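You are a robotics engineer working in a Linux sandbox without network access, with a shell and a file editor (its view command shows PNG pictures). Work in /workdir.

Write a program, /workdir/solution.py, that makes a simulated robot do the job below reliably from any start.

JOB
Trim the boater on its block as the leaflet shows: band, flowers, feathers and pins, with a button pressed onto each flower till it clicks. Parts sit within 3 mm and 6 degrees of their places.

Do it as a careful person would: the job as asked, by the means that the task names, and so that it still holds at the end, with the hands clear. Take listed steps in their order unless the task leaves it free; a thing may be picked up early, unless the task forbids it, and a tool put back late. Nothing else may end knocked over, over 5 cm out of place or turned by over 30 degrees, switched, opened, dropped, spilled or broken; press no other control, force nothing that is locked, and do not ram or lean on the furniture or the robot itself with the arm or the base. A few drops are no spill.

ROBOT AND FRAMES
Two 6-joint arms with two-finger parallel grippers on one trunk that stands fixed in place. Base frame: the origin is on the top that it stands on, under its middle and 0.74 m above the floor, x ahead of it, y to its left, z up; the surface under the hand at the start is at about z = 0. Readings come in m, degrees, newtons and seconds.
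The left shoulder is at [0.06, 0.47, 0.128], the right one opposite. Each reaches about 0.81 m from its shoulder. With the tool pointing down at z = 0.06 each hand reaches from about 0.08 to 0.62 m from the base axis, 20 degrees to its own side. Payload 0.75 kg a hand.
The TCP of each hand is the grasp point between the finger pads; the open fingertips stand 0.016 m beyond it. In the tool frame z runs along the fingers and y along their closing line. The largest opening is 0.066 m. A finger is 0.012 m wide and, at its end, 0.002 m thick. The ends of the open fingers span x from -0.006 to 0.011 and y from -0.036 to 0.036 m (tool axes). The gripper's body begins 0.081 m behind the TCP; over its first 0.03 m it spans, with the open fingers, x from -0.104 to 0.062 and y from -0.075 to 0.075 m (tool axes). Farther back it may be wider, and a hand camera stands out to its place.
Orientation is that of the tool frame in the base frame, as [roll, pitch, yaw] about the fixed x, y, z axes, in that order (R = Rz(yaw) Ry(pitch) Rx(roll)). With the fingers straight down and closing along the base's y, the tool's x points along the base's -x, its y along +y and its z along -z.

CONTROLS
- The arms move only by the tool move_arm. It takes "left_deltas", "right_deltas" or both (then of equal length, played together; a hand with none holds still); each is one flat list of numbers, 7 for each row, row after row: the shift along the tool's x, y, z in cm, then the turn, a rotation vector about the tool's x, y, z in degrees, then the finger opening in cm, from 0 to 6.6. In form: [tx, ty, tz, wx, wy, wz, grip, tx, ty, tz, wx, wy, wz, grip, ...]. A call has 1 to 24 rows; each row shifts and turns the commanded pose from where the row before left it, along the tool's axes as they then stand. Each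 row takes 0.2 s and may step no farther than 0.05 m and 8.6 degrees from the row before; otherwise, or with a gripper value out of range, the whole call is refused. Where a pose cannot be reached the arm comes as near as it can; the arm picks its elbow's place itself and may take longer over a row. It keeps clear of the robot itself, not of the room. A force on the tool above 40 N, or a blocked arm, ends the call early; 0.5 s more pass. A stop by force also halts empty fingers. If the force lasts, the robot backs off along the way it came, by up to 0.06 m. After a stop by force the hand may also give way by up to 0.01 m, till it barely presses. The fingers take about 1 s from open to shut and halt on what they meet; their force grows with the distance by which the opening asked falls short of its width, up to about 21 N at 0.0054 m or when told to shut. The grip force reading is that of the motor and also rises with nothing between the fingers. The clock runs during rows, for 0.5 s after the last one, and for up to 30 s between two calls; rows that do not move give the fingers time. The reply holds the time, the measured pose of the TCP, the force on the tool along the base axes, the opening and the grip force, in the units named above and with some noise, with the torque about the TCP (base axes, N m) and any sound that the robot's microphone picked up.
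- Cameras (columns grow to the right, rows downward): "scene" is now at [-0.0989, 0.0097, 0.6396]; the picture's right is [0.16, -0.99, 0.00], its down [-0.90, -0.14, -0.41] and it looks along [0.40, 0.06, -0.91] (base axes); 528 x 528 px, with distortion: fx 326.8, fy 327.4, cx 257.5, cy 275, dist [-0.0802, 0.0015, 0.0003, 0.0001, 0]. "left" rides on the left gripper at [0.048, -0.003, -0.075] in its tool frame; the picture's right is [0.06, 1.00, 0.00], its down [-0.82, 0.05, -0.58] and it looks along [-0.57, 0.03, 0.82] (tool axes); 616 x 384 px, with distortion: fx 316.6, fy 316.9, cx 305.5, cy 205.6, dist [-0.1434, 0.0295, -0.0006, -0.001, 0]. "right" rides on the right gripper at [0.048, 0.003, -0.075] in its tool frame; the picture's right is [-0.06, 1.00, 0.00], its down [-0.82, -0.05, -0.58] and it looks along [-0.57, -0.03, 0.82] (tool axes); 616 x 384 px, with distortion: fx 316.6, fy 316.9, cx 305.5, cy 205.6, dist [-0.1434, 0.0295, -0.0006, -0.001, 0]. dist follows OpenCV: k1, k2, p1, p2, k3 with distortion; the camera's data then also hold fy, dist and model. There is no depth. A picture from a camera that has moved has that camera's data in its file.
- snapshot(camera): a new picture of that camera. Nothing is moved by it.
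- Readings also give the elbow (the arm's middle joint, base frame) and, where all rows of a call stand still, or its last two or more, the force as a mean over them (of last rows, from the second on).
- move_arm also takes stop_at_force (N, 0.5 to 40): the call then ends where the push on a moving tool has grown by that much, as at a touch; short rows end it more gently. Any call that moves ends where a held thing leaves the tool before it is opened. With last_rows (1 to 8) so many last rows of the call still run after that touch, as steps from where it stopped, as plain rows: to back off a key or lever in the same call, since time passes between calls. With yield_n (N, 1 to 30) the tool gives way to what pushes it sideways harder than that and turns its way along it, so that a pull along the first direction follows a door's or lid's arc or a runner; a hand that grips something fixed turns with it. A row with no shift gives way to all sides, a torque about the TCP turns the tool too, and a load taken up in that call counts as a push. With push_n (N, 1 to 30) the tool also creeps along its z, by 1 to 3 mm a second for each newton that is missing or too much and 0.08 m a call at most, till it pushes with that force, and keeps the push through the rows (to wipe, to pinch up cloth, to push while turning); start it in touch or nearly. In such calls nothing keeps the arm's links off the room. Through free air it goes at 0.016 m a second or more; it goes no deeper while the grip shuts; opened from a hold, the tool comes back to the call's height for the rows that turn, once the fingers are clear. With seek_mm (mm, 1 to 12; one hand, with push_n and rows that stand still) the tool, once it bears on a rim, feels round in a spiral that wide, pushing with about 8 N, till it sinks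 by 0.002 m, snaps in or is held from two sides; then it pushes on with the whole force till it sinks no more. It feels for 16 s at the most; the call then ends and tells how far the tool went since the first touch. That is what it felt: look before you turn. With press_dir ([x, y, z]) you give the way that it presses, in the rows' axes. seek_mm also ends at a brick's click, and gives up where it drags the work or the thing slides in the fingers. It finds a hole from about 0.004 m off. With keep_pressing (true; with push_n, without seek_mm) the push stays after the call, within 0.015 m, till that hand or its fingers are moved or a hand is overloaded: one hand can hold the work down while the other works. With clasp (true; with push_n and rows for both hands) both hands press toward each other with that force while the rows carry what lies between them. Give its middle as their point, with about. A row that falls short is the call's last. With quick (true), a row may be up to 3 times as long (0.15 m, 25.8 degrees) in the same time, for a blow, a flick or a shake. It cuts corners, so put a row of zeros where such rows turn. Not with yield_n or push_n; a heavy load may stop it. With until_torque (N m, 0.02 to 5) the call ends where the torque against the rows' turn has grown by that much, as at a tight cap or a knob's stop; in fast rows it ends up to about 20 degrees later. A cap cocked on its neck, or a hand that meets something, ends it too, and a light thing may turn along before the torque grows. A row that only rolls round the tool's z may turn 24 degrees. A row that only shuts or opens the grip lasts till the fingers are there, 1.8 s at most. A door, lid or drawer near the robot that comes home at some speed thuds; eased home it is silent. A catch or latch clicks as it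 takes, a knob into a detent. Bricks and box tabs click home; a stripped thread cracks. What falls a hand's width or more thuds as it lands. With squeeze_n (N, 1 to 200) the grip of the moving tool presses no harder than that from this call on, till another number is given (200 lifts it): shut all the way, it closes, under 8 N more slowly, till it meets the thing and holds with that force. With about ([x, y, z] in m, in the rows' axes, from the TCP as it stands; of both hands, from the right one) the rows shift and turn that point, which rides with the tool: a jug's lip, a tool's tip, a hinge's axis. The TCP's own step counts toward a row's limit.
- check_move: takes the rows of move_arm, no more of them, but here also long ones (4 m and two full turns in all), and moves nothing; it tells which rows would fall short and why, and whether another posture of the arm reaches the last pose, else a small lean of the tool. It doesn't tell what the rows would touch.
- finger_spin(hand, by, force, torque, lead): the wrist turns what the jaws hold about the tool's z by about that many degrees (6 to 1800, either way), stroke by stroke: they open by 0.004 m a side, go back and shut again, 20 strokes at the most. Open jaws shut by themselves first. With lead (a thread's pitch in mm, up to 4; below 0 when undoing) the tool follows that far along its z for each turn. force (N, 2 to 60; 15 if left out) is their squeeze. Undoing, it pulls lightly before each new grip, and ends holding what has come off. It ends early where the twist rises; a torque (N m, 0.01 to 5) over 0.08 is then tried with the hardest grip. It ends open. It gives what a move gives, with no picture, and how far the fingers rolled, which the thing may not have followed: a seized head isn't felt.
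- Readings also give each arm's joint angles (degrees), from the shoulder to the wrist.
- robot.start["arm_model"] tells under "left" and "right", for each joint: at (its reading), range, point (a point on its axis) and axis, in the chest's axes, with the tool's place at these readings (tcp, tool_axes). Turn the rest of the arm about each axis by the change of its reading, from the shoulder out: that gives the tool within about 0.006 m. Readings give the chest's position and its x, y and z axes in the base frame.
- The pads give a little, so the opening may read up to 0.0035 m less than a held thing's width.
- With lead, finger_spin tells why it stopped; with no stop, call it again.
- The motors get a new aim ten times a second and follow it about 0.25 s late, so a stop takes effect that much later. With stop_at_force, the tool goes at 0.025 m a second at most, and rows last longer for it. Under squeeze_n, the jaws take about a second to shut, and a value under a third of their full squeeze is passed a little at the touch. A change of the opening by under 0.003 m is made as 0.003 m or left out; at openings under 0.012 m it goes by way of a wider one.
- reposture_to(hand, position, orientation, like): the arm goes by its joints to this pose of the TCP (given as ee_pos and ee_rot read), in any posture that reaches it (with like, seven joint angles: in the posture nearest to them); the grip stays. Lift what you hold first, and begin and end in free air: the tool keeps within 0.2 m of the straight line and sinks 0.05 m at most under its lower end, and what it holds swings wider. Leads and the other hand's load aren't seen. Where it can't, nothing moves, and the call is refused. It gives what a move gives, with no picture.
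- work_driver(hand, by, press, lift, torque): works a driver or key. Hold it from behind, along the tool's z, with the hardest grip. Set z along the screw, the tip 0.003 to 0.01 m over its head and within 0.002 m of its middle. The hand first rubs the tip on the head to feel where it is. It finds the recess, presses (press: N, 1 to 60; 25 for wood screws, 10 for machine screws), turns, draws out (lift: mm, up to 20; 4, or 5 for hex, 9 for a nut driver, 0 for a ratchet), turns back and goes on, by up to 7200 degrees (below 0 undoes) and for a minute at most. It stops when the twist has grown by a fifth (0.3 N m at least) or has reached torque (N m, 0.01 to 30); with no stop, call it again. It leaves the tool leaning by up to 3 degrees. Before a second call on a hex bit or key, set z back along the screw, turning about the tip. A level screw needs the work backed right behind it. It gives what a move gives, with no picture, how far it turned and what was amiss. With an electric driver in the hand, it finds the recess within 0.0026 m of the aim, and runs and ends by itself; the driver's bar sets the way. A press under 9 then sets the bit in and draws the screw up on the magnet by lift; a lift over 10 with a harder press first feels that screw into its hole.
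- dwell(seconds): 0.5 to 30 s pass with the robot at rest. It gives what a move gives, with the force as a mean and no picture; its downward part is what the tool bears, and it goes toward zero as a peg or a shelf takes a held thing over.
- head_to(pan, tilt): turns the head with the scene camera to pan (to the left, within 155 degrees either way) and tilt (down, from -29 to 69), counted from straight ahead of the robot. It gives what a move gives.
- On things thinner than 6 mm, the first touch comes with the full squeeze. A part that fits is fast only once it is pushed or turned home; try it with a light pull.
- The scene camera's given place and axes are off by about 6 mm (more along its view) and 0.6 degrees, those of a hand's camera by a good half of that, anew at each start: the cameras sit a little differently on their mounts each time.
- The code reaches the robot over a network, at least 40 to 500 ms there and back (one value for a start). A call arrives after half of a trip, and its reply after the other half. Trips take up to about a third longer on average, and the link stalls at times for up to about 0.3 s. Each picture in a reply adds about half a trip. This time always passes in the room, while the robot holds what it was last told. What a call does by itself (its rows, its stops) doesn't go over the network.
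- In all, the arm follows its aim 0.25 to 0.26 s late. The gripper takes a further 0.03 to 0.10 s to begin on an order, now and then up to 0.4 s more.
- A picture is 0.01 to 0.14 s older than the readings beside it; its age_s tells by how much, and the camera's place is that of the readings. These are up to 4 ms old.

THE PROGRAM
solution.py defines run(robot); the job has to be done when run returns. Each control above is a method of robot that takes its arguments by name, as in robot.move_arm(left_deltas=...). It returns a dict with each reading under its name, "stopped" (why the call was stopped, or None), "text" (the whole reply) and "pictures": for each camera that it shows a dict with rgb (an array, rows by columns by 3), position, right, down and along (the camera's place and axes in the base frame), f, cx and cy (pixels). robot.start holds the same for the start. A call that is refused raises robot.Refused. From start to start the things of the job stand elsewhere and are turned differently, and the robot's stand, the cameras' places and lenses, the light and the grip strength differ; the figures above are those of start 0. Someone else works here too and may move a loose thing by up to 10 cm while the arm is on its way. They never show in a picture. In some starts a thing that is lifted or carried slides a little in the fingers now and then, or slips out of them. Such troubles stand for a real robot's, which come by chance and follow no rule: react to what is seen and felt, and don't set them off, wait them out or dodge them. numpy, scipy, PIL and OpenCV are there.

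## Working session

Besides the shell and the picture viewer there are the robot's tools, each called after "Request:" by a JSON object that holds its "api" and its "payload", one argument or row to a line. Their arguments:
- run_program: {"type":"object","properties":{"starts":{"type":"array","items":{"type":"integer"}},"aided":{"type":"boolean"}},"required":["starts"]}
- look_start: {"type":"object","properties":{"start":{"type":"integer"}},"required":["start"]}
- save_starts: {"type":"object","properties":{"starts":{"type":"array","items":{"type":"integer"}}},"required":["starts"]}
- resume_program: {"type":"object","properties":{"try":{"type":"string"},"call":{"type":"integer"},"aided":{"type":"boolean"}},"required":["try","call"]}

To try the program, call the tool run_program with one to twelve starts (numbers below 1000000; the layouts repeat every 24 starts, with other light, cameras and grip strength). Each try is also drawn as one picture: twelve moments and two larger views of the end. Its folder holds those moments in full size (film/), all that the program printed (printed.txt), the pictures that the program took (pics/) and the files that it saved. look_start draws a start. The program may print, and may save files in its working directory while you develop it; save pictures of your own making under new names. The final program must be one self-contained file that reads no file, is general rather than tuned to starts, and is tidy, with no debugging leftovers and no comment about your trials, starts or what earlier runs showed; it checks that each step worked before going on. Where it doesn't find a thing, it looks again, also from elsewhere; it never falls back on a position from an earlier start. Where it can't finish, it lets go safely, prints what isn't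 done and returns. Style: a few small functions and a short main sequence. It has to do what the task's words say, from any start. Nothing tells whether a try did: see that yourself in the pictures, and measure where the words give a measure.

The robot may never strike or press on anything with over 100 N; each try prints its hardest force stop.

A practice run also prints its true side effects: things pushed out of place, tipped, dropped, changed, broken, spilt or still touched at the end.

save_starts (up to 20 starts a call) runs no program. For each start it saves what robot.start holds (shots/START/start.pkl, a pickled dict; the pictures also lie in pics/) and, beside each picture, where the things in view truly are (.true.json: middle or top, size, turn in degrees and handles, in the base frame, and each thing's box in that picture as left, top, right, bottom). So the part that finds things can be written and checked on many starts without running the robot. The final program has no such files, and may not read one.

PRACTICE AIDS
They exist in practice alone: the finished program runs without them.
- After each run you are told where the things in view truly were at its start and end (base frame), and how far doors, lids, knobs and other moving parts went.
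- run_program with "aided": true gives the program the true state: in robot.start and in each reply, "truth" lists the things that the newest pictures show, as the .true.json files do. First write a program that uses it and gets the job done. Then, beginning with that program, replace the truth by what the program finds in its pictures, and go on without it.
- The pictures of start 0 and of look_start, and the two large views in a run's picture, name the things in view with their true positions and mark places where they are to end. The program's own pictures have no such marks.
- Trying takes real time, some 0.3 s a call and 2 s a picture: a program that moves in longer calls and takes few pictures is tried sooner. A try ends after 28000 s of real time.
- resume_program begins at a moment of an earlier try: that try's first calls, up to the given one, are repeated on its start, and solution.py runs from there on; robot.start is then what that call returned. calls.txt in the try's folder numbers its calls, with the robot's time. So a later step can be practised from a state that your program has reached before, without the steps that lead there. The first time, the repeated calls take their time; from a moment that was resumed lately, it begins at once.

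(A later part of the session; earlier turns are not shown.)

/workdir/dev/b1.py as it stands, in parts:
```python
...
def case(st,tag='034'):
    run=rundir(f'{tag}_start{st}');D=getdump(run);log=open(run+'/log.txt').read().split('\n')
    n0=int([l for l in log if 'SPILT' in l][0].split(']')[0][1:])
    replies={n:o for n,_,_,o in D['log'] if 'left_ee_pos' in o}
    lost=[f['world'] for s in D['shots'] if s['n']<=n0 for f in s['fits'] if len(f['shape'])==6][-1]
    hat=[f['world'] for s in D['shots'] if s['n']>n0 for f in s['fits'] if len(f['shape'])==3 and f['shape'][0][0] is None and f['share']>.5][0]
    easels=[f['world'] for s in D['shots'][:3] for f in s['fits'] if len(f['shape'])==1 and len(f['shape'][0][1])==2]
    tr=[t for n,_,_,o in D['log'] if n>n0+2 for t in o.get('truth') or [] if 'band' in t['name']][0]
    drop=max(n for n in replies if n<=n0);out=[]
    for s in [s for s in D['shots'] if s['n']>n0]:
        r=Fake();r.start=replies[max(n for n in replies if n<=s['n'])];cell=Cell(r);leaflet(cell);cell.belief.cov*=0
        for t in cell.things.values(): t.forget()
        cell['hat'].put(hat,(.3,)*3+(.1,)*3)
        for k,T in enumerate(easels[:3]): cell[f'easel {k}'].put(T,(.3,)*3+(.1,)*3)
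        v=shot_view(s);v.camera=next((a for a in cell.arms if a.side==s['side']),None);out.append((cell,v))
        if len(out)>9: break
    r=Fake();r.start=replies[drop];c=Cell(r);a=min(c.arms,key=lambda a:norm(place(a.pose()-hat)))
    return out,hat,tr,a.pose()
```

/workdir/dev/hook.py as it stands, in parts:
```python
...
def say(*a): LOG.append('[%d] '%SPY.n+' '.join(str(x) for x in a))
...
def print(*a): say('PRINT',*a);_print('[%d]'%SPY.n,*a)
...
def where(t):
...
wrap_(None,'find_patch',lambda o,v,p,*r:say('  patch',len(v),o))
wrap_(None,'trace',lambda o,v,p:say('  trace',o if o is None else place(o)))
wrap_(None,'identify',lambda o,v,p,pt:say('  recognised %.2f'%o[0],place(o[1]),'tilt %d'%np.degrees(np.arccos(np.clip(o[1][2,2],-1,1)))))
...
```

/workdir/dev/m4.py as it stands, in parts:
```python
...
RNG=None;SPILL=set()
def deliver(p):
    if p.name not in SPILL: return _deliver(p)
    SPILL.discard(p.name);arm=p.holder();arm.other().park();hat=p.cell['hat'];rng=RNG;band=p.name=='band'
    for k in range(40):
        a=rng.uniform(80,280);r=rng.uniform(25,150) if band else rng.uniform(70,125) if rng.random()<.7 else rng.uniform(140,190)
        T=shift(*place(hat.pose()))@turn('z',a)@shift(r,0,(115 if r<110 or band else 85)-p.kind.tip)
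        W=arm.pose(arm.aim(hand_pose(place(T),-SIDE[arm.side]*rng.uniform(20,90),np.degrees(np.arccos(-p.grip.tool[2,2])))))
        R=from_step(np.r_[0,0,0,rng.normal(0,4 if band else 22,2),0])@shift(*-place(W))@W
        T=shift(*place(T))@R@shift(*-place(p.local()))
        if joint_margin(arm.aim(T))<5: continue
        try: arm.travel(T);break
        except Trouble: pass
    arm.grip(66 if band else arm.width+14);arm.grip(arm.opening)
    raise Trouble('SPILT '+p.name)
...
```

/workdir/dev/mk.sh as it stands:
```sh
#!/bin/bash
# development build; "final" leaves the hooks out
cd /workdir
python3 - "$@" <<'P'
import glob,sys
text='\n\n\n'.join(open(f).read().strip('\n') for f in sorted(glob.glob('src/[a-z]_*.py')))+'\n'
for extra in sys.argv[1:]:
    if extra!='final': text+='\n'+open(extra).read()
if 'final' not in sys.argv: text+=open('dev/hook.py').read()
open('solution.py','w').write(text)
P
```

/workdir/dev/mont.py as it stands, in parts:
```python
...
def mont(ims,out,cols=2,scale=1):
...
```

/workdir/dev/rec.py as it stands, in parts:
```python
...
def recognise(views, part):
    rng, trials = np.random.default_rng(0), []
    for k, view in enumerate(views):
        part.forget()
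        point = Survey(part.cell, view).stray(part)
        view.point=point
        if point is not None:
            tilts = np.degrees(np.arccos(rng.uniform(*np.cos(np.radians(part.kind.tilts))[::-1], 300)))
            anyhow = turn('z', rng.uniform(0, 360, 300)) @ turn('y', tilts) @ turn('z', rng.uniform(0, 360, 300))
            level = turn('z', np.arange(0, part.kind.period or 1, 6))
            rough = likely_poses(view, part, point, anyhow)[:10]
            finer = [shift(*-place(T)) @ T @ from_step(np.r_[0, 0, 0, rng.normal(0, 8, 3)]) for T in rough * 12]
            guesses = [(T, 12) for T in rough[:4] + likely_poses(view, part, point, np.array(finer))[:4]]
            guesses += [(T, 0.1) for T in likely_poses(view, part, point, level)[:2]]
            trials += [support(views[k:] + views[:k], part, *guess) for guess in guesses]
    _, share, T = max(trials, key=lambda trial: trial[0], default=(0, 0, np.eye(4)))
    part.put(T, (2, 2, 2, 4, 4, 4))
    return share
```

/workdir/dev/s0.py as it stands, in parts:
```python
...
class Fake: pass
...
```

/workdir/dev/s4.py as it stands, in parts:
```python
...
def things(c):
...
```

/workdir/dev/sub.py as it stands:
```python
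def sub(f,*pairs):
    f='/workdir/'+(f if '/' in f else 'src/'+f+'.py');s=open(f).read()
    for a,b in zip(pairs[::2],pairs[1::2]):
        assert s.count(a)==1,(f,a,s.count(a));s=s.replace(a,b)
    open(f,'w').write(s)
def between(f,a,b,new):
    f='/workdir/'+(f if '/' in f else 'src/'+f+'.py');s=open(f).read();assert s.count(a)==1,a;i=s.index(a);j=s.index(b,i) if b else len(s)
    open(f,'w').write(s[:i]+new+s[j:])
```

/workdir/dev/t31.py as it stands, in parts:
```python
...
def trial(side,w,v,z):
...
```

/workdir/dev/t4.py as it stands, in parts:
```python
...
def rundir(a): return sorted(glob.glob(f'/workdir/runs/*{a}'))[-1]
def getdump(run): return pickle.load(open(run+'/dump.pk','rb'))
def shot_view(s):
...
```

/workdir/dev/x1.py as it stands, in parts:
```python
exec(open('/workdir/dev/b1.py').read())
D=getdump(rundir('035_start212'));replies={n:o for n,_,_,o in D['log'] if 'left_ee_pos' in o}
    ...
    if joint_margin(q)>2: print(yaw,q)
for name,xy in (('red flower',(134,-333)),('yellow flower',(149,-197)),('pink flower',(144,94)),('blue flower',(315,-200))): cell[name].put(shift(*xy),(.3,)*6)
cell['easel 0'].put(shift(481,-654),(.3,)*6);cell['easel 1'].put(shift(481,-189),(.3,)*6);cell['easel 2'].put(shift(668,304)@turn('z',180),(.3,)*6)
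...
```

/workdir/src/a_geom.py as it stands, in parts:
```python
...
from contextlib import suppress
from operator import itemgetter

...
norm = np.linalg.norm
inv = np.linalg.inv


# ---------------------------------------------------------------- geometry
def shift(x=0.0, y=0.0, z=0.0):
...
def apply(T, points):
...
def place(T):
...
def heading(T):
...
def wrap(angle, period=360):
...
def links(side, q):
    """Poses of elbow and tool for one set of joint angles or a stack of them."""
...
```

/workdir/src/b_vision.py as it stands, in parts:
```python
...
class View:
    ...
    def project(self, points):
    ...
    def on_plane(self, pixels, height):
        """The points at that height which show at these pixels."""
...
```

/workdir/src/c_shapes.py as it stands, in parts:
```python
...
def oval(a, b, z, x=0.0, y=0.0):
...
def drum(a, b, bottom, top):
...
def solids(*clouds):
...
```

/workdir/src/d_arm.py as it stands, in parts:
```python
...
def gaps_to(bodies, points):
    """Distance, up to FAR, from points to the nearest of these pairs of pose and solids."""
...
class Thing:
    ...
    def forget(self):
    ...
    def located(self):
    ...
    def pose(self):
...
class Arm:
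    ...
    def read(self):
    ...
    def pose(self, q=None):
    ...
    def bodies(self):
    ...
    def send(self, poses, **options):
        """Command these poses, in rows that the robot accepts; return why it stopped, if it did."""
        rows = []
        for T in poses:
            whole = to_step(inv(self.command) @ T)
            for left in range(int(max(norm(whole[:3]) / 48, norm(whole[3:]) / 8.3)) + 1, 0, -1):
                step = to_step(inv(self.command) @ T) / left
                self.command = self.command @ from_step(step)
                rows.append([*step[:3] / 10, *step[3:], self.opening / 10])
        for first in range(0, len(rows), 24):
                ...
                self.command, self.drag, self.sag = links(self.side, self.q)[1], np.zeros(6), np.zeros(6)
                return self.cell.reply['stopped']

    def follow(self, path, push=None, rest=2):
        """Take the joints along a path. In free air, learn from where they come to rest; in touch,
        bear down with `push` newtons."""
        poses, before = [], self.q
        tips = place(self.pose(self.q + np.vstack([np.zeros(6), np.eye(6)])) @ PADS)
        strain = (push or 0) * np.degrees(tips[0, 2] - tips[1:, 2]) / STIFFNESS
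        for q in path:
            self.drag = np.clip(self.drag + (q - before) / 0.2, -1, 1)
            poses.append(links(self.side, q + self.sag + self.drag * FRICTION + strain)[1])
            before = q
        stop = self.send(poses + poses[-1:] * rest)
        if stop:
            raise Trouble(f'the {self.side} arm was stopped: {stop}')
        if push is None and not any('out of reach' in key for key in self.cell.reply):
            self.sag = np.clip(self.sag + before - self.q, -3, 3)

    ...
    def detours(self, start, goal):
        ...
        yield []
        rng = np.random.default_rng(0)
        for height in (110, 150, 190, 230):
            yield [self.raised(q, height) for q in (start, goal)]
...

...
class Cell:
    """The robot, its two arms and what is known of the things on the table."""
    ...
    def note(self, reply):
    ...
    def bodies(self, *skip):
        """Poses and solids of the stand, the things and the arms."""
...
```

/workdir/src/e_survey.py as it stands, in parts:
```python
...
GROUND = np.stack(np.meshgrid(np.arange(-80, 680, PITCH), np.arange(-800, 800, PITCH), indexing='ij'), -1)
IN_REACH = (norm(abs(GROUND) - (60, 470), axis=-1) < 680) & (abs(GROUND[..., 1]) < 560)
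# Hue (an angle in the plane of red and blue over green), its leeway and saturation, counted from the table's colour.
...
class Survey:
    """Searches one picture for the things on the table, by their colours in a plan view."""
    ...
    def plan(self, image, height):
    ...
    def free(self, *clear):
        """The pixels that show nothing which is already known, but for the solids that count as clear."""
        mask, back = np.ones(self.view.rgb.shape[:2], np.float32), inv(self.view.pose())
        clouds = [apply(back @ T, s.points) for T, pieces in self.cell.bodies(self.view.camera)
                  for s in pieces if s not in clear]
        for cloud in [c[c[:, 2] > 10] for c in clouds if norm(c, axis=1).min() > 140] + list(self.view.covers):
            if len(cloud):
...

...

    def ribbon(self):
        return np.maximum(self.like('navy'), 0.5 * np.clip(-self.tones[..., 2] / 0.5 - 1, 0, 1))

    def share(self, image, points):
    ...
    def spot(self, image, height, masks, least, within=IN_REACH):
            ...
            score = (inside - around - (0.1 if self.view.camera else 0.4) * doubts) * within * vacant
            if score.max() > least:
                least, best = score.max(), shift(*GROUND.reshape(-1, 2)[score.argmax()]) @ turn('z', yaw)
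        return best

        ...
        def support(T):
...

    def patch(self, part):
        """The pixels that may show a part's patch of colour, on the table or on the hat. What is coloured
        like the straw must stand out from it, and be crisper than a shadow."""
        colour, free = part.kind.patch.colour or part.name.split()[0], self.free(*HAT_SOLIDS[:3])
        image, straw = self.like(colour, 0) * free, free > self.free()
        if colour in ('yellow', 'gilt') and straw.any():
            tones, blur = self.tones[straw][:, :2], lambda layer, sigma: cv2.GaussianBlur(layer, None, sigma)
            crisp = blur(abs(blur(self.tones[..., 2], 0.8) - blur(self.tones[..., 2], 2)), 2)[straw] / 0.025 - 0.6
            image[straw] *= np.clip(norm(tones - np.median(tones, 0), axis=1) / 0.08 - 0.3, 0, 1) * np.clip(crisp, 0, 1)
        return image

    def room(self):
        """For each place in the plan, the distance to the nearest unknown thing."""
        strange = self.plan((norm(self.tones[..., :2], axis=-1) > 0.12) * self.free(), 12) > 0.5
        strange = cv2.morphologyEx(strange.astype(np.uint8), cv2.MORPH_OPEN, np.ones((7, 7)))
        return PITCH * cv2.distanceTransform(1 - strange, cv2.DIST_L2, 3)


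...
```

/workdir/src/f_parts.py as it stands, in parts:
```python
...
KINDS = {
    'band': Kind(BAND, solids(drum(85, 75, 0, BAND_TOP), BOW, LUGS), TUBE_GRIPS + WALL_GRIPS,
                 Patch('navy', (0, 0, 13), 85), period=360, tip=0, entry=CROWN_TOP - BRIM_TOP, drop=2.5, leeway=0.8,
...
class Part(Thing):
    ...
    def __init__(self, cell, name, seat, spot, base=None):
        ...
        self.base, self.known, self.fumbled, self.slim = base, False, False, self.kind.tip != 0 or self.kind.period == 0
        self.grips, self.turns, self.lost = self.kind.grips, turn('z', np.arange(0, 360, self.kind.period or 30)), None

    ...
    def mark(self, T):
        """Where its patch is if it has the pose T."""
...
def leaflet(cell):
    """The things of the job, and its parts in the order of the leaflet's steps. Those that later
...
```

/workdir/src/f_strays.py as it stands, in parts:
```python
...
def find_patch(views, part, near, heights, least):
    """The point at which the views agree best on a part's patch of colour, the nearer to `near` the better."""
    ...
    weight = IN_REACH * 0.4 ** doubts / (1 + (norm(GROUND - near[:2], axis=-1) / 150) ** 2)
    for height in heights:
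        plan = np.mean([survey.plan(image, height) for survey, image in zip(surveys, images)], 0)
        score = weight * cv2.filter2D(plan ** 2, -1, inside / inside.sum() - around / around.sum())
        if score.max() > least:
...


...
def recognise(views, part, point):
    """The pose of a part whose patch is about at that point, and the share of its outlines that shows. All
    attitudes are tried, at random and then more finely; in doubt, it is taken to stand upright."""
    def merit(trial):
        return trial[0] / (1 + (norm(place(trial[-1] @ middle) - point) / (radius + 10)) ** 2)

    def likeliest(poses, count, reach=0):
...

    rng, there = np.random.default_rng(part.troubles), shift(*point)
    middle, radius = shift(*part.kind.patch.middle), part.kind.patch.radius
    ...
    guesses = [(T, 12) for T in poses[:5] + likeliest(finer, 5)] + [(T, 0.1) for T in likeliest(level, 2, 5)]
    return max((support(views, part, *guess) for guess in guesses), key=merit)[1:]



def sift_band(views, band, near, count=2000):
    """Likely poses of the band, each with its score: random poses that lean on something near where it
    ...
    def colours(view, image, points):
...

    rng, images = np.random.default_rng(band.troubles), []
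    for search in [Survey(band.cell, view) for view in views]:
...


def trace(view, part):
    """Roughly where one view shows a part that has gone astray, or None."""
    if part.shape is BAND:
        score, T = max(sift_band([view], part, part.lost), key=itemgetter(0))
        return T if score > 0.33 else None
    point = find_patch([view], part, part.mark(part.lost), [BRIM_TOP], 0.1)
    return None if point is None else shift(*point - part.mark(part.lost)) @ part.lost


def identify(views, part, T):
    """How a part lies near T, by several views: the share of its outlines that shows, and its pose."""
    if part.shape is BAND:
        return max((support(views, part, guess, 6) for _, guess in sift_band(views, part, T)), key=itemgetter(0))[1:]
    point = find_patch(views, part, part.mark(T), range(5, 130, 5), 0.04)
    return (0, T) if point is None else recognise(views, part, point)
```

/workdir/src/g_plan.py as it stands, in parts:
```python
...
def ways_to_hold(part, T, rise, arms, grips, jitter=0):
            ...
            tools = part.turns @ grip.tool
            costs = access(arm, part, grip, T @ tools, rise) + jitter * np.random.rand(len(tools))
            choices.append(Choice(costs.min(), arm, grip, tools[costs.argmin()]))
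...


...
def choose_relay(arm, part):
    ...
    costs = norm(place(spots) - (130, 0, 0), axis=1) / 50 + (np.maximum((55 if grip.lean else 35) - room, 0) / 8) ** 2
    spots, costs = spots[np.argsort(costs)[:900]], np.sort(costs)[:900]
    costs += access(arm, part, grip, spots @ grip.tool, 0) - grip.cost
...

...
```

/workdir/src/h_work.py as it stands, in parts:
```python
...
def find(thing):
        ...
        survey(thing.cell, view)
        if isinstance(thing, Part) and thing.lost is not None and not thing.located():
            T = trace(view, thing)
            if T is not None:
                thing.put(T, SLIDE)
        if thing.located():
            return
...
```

```bash
cd /workdir && python3 - <<'E'
exec(open('dev/sub.py').read())
sub('e_survey',"IN_REACH = (norm(abs(GROUND) - (60, 470), axis=-1) < 680) & (abs(GROUND[..., 1]) < 560)",
"""IN_REACH = ((abs(np.hypot(GROUND[..., 0] - 60, abs(GROUND[..., 1]) - 470) - 415) < 265)
            & (GROUND[..., 0] > -20) & (abs(GROUND[..., 1]) < 560))""",
'''but for the solids that count as clear."""''','''but for the things and solids that count as clear."""''',
"self.cell.bodies(self.view.camera)\n","self.cell.bodies(self.view.camera, *clear)\n")
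between('e_survey',"    def patch(self, part):","    def room(self):",'''    def patch(self, part):
        """The pixels that may show a part's patch of colour, also in front of things of other colours. What
        is coloured like the straw must stand out from it, and be crisper than a shadow."""
        colour, band = part.colour, self.cell['band']
        others = [t for t in self.cell.things.values() if isinstance(t, Part) and t is not band
                  and abs(wrap(HUES[t.colour][0] - HUES[colour][0])) > 30]
        free = self.free(*HAT_SOLIDS[:3], *band.solids[:1 if colour in ('red', 'yellow', 'gilt') else 3], *others)
        image, straw = self.like(colour, 0) * free, self.free(*HAT_SOLIDS[:3]) > self.free()
        if colour in ('yellow', 'gilt') and straw.any():
            blur = partial(cv2.GaussianBlur, ksize=None)
            detail = abs(blur(self.tones[..., 2], sigmaX=0.8) - blur(self.tones[..., 2], sigmaX=2))
            apart = norm(self.tones[..., :2] - np.median(self.tones[straw][:, :2], 0), axis=-1)
            clearly = np.clip(apart / 0.08 - 0.3, 0, 1) * np.clip(blur(detail, sigmaX=2) / 0.025 - 0.6, 0, 1)
            image *= np.where(free > self.free(), clearly, 1)
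        return image * (1 - 0.7 * self.dark() * (colour == 'blue'))

''')
sub('e_survey',"""    def ribbon(self):
        return np.maximum(self.like('navy'), 0.5 * np.clip(-self.tones[..., 2] / 0.5 - 1, 0, 1))
""","""    def dark(self):
        return np.clip(-self.tones[..., 2] / 0.5 - 1, 0, 1)

    def ribbon(self):
        return np.maximum(self.like('navy'), 0.5 * self.dark())
""")
sub('a_geom',"from operator import","from functools import partial\nfrom operator import")
sub('f_parts',"        self.grips, self.turns, self.lost =","        self.colour = self.kind.patch.colour or name.split()[0]\n        self.grips, self.turns, self.lost =",
"solids(drum(85, 75, 0, BAND_TOP), BOW, LUGS)","solids(np.vstack([drum(85, 75, 0, BAND_TOP), oval(40, 35, 0)]), BOW, LUGS)")
sub('f_strays',"""    for height in heights:
""","""    bodies = part.cell.bodies(*part.cell.arms, part)
    for height in heights:
""","""        if score.max() > least:
            least, point = score.max(), np.r_[GROUND.reshape(-1, 2)[score.argmax()], height]
""","""        best = np.r_[GROUND.reshape(-1, 2)[score.argmax()], height]
        if score.max() > least and (len(views) == 1 or gaps_to(bodies, best) > -3):
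            least, point = score.max(), best
""",
"""attitudes are tried, at random and then more finely; in doubt, it is taken to stand upright.\"\"\"
    def merit(trial):
        return trial[0] / (1 + (norm(place(trial[-1] @ middle) - point) / (radius + 10)) ** 2)
""","""attitudes are tried, at random and then more finely. It must rest on something; in doubt, it stands upright.\"\"\"
    def merit(trial):
        cloud = apply(trial[-1], part.cloud)
        gap = min(gaps_to(bodies, cloud).min(), cloud[:, 2].min())
        return trial[0] / (1 + (norm(part.mark(trial[-1]) - point) / (radius + 10)) ** 2 + (gap / 20) ** 2)
""",
"rng, there = np.random.default_rng(part.troubles), shift(*point)","rng, there, bodies = np.random.default_rng(part.troubles), shift(*point), part.cell.bodies(*part.cell.arms, part)")
between('f_strays',"def trace(view, part):","def identify(",'''def trace(view, part):
    """Put a part that has gone astray roughly where one view shows it, if that is near where it was lost."""
    found = part.pose() if part.located() else None
    part.forget()
    if part.shape is BAND:
        score, T = max(sift_band([view], part, part.lost), key=itemgetter(0))
        found = T if score > 0.33 and found is None else found
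    else:
        point = find_patch([view], part, part.mark(part.lost), [BRIM_TOP], 0.1)
        found = found if point is None else shift(*point - part.mark(part.lost)) @ part.lost
    if found is not None:
        part.put(found, (5, 5, 5, 5, 5, 5))


''')
sub('h_work',"""thing.lost is not None and not thing.located():
            T = trace(view, thing)
            if T is not None:
                thing.put(T, SLIDE)
""","""thing.lost is not None:
            trace(view, thing)
""")
sub('g_plan',"""    spots, costs = spots[np.argsort(costs)[:900]]""","""    costs += 2 * part.troubles * np.random.rand(len(costs))
    spots, costs = spots[np.argsort(costs)[:900]]""")
sub('d_arm',"""                return self.cell.reply['stopped']
""","""                return self.cell.reply['stopped']
            if any('out of reach' in key for key in self.cell.reply):
                self.rejoin()
                return 'a pose was out of reach'

    def rejoin(self):
        \"\"\"A row that falls short leaves the commanded pose unknown, so set it anew where the arm is.\"\"\"
        self.command, self.drag, self.sag = shift(0, 0, 4) @ links(self.side, self.q)[1], np.zeros(6), np.zeros(6)
        angles = Rotation.from_matrix(self.command[:3, :3]).as_euler('xyz', degrees=True)
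        self.cell.note(self.cell.robot.reposture_to(
            hand=self.side, position=(place(self.command) / 1000).tolist(), orientation=angles.tolist(),
            like=list(self.cell.reply[self.side + '_joint angles'])))
""","        if push is None and not any('out of reach' in key for key in self.cell.reply):","        if push is None:")
sub('dev/hook.py',"say('  trace',o if o is None else place(o))","say('  trace',where(p))",
"jpg=cv2","poses={t.name:t.pose() for t in CELL.things.values() if t.located()},jpg=cv2")
E
cat > dev/x2.py <<'E'
exec(open('/workdir/dev/b1.py').read())
for st,n0,n1,name,pt,ty,tt in ((213,306,319,'yellow',(251,-11,46),79,114),(216,190,203,'yellow',(228,97,51),78,31),(211,120,126,'red',(330,-48,94),0,0),(215,186,192,'red',(224,-78,47),0,0)):
    D=getdump(rundir('035_start%d'%st));S=[s for s in D['shots'] if n0<s['n']<=n1];replies={n:o for n,_,_,o in D['log'] if 'left_ee_pos' in o}
    hat=[f['world'] for s in S for f in s['fits'] if len(f['shape'])==3 and f['shape'][0][0] is None and f['share']>.5][-1]
    easels=[f['world'] for s in D['shots'][:3] for f in s['fits'] if len(f['shape'])==1 and len(f['shape'][0][1])==2]
    def mk(s):
        r=Fake();r.start=replies[max(n for n in replies if n<=s['n'])];cell=Cell(r);leaflet(cell);cell.belief.cov*=0
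        for t in cell.things.values(): t.forget()
        cell['hat'].put(hat,(.3,)*3+(.1,)*3)
        for k,T in enumerate(easels[:3]): cell[f'easel {k}'].put(T,(.3,)*3+(.1,)*3)
        for k in ['band']+['red flower']*(name!='red'): cell[k].put(cell[k].spot,(.3,)*6,cell['hat'])
        v=shot_view(s);v.camera=next((a for a in cell.arms if a.side==s['side']),None);return cell,v
    cell,v=mk(S[0]);p=cell[name+' flower'];p.lost=shift(*pt)@shift(15,10,50);trace(v,p);print(st,'true',pt,ty,tt,'trace',p.located() and place(p.pose()))
    if len(S)>3:
        cell=mk(S[-1])[0];views=[mk(s)[1] for s in S[-3:]]
        for v in views: v.camera=cell.arms[S[-1]['side']=='right']
        p=cell[name+' flower'];t=time.time();sh,T=identify(views,p,shift(*pt));print('  %.2f'%sh,p.mark(T),'%.0f %.0f'%(heading(T),np.degrees(np.arccos(T[2,2]))),'%.0fs'%(time.time()-t))
E
python3 dev/x2.py
```

```text
213 true (251, -11, 46) 79 114 trace [264. -14.  20.]
  0.89 [257.3 -12.1  45.8] -25 114 35s
216 true (228, 97, 51) 78 31 trace [226.  86.  20.]
  0.60 [233.9 111.4  31.3] 30 0 37s
211 true (330, -48, 94) 0 0 trace [386. -52.  20.]
215 true (224, -78, 47) 0 0 trace [228. -78.  20.]
```

```bash
cd /workdir && python3 - <<'E'
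exec(open('dev/sub.py').read())
sub('f_strays',"""        found = found if point is None else shift(*point - part.mark(part.lost)) @ part.lost
""","""        if point is not None:
            ray = np.vstack([view.on_plane(view.project([point]), height) for height in range(110, 0, -5)])
            met = np.minimum(gaps_to(part.cell.bodies(*part.cell.arms), ray), ray[:, 2]) < 6
            found = shift(*ray[met.argmax()] - part.mark(part.lost)) @ part.lost
""")
s=open('dev/x2.py').read()
s=s.replace("p=cell[name+' flower'];t=","p=cell[name+' flower'];print(find_patch(views,p,np.array(pt),range(5,130,5),.04));mont([np.dstack([Survey(cell,v).patch(p)*255]*3).astype(np.uint8) for v in views]+[big(v) for v in views],'pics/a.png',3);continue;t=")
open('dev/x3.py','w').write(s)
E
python3 dev/x3.py
```

```text
213 true (251, -11, 46) 79 114 trace [252.5 -13.8  40. ]
[264. -14.  55.]
216 true (228, 97, 51) 78 31 trace [223.4  85.3  25. ]
[230.  92.  25.]
211 true (330, -48, 94) 0 0 trace [336.2 -46.8  85. ]
215 true (224, -78, 47) 0 0 trace [217.9 -75.4  40. ]
```

View /workdir/pics/a.png

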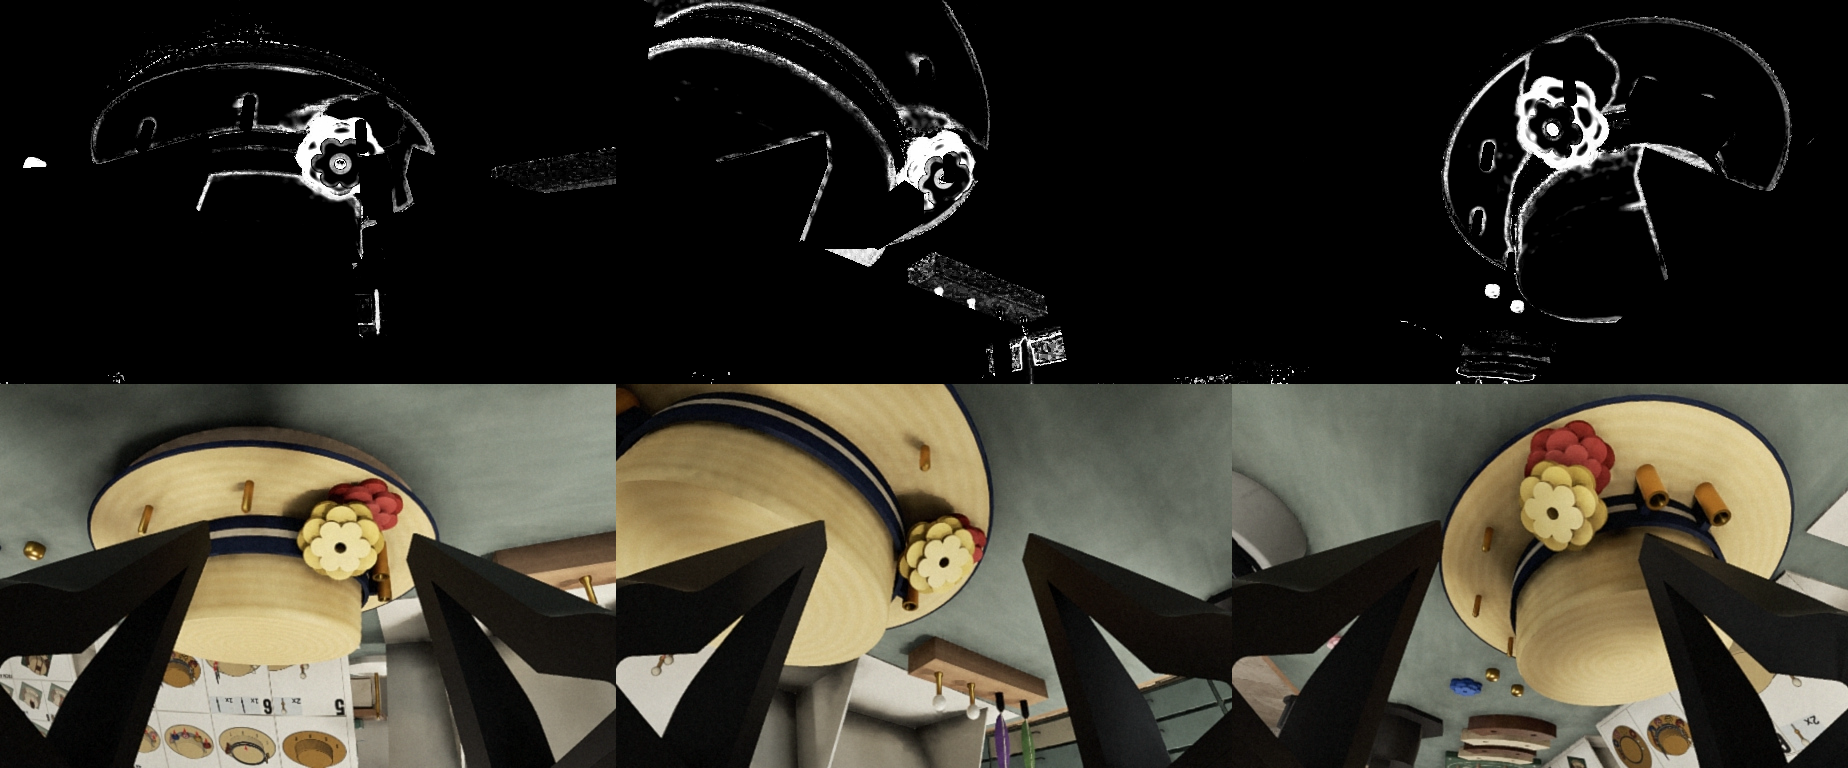

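```bash
cd /workdir && python3 - <<'E'
exec(open('dev/sub.py').read())
sub('f_strays',"""        plan = np.mean([survey.plan(image, height) for survey, image in zip(surveys, images)], 0)
""","""        plan = np.mean([cv2.morphologyEx(survey.plan(image, height), cv2.MORPH_CLOSE, filler)
                        for survey, image in zip(surveys, images)], 0)
""","    bodies = part.cell.bodies(*part.cell.arms, part)\n    for height","    bodies, filler = part.cell.bodies(*part.cell.arms, part), np.ones((1 + radius // 5 * 2,) * 2)\n    for height")
E
python3 dev/x2.py; cat dev/s1.py dev/s1.sh
```

```text
213 true (251, -11, 46) 79 114 trace [252.5 -13.8  40. ]
  0.60 [266.2  -7.4  48.3] -27 64 33s
216 true (228, 97, 51) 78 31 trace [241.8  99.5  35. ]
  0.94 [231.   99.2  51. ] 132 31 34s
211 true (330, -48, 94) 0 0 trace [336.2 -46.8  85. ]
215 true (224, -78, 47) 0 0 trace [217.9 -75.4  40. ]
exec(open('dev/s0.py').read())
MID={'band':(4.4,0,13),'flower':(0,0,5.5),'button':(0,0,7),'pin':(0,0,10.3),'feather':(0,1.4,41.5)}
ims=[];only=sys.argv[1].split(',') if len(sys.argv)>1 else None
for r,K in stray_sets():
  names={k['what'][0]:k['what'][1] for k in K if isinstance(k['what'],tuple)}
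  for name,c in names.items():
    kind=name.split()[-1];ks=[k for k in K if isinstance(k['what'],tuple) and k['what'][0]==name];k=ks[0]
    if only and kind not in only: continue
    cell,v=rebuild(k);views=[v]+[rebuild(x)[1] for x in ks[1:]]
    for x in views: x.camera=cell.arms[0]
    cell.bodies=lambda *skip:[(t.pose(),t.solids) for t in cell.things.values() if t.located() and t not in skip]
    hat=[t for t in k['truth'] if 'boater' in t['name']][0];g=np.r_[(place(cell['hat'].pose())-np.array(hat['centre'])*1e3)[:2],0]
    for o,oc in names.items():
        if 'button' in o and norm(oc-c)>1: cell[o].put(shift(*oc+g-(0,0,7)),np.ones(6))
    p=cell[name];p.forget();p.lost=c+g+(10,-10,0)
    t=min((t for t in k['truth'] if key(name) in t['name']),key=lambda t:norm(np.array(t['centre'])*1e3-c),default=None)
    t0=time.time();pt=find_patch(views,p,p.lost,range(5,120,5),.04)
    if pt is None: print(r,name,'nothing');continue
    sh,T=recognise(views,p,pt);d=apply(T,[MID[kind]])[0]-c-g
    print(r[-3:],k['n'],name[:3],kind,'share %.2f'%sh,'off',d.round(0),'tilt %d true %s'%(np.degrees(np.arccos(np.clip(T[2,2],-1,1))),t and t['tilt']),'%.0fs'%(time.time()-t0))
    if sh<.8 or norm(d)>4:
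      for v in views:
        im=big(v,2);overlay(im,v,p.look(place(inv(T)@v.pose())),T,2,1)
        dots(im,v.project([pt]),(255,0,255),2,4)
        h={'band':300,'feather':220}.get(kind,130)
        im=cv2.resize(cv2.getRectSubPix(im,(2*h,2*h),tuple(map(float,2*v.project([c+g])[0]))),(220,220),interpolation=cv2.INTER_AREA)
        cv2.putText(im,'%s %d %.2f'%(r[-3:],k['n'],sh),(3,14),0,.45,(0,255,255),1);ims.append(im)
mont(ims,'pics/%s.png'%(sys.argv[2] if len(sys.argv)>2 else 'a'),8)
cd /workdir
(python3 dev/s1.py $1 a > /tmp/a.txt 2>&1 &  python3 dev/s1.py $2 b > /tmp/b.txt 2>&1; wait); cat /tmp/a.txt /tmp/b.txt | awk '{ if ($6<0.85 || $0 ~ /button|pin|feather/) print }'; python3 -c "
import cv2,numpy as np
a,b=cv2.imread('pics/a.png'),cv2.imread('pics/b.png');w=max(a.shape[1],b.shape[1]);cv2.imwrite('pics/a.png',np.vstack([np.pad(x,((0,0),(0,w-x.shape[1]),(0,0))) for x in (a,b)]))"
```

```bash
cd /workdir && python3 - <<'E'
exec(open('dev/sub.py').read())
sub('a_geom',"inv = np.linalg.inv\n","inv = np.linalg.inv\nrng = np.random.default_rng(0)\n")
sub('d_arm',"        rng = np.random.default_rng(0)\n","")
sub('g_plan',"jitter * np.random.rand(len(tools))","jitter * rng.random(len(tools))","np.random.rand(len(costs))","rng.random(len(costs))")
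sub('f_strays',"rng, there, bodies = np.random.default_rng(part.troubles), shift(*point),","there, bodies = shift(*point),",
"rng, images = np.random.default_rng(band.troubles), []","images = []",
'''    """The pose of a part whose patch is about at that point, and the share of its outlines that shows. All
    attitudes are tried, at random and then more finely. It must rest on something; in doubt, it stands upright."""''',
'''    """The best support for a part whose patch is about at that point. All attitudes are tried, at random
    and then more finely. It must rest on something; in doubt, it stands upright."""''',
"    return max((support(views, part, *guess) for guess in guesses), key=merit)[1:]",
"    best = max((support(views, part, *guess) for guess in guesses), key=merit)\n    return merit(best), *best[1:]",
"""    point = find_patch(views, part, part.mark(T), range(5, 130, 5), 0.04)
    return (0, T) if point is None else recognise(views, part, point)
""","""    point, best = find_patch(views, part, part.mark(T), range(5, 130, 5), 0.04), (0, 0, T)
    for spread in (0, 5, 5):
        if point is not None and best[1] < 0.8:
            best = max(best, recognise(views, part, rng.normal(point, spread)), key=itemgetter(0))
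    return best[1:]
""")
sub('dev/s1.py',"sh,T=recognise(views,p,pt)","sh,T=identify(views,p,shift(*p.lost)@shift(*-np.array(p.kind.patch.middle)))")
sub('dev/m4.py',"rng=RNG;","rng=RNG;")
E
python3 dev/x2.py; time bash dev/s1.sh flower button,pin
```

```text
213 true (251, -11, 46) 79 114 trace [252.5 -13.8  40. ]
  0.89 [257.3 -12.2  45.9] 125 114 34s
216 true (228, 97, 51) 78 31 trace [241.8  99.5  35. ]
  0.94 [231.   99.2  51. ] 132 31 36s
211 true (330, -48, 94) 0 0 trace [336.2 -46.8  85. ]
215 true (224, -78, 47) 0 0 trace [217.9 -75.4  40. ]
200 247 pin flower share 0.94 off [ 1. -1.  0.] tilt 0 true 0 30s
204 253 yel flower share 0.62 off [2. 3. 1.] tilt 52 true 129 84s
204 259 pin flower share 0.87 off [-0. -0.  1.] tilt 52 true 52 26s
205 280 pin flower share 0.61 off [-1.  1. -1.] tilt 19 true 19 62s
206 291 pin flower share 0.93 off [ 2. -0. -0.] tilt 0 true 0 22s
200 257 red button share 0.66 off [-78.  36.   9.] tilt 63 true 63 21s
200 264 blu button share 0.89 off [-30. -59. -31.] tilt 177 true 63 10s
200 271 fir pin share 0.86 off [ 0. -0. -0.] tilt 86 true 86 16s
201 110 blu button share 0.98 off [-2.  0. -0.] tilt 0 true 0 8s
204 267 red button share 0.73 off [0. 0. 0.] tilt 0 true 0 21s
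204 273 blu button share 0.89 off [ 1.  0. -1.] tilt 86 true 90 8s
204 279 fir pin share 0.89 off [0. 0. 0.] tilt 86 true 86 13s
205 286 red button share 0.96 off [ 2.  1. -1.] tilt 0 true 0 9s
205 290 blu button share 0.98 off [ 1.  1. -1.] tilt 0 true 0 8s
205 294 fir pin share 0.87 off [ 2.  1. -0.] tilt 86 true 86 13s
206 306 red button share 0.90 off [ 0.  0. -0.] tilt 0 true 0 12s
206 312 blu button share 0.94 off [ 1.  0. -0.] tilt 0 true 0 8s
206 318 fir pin share 0.91 off [ 1.  1. -1.] tilt 84 true 86 13s
207 238 fir pin share 0.63 off [ 46. -26.  28.] tilt 115 true 121 36s
real	7m2.227s
user	10m57.966s
sys	0m12.136s
```

```bash
cd /workdir && cp -r src dev/src_037 && dev/mk.sh && python3 -c "import ast;ast.parse(open('solution.py').read())"
```

```text
(no output)
```

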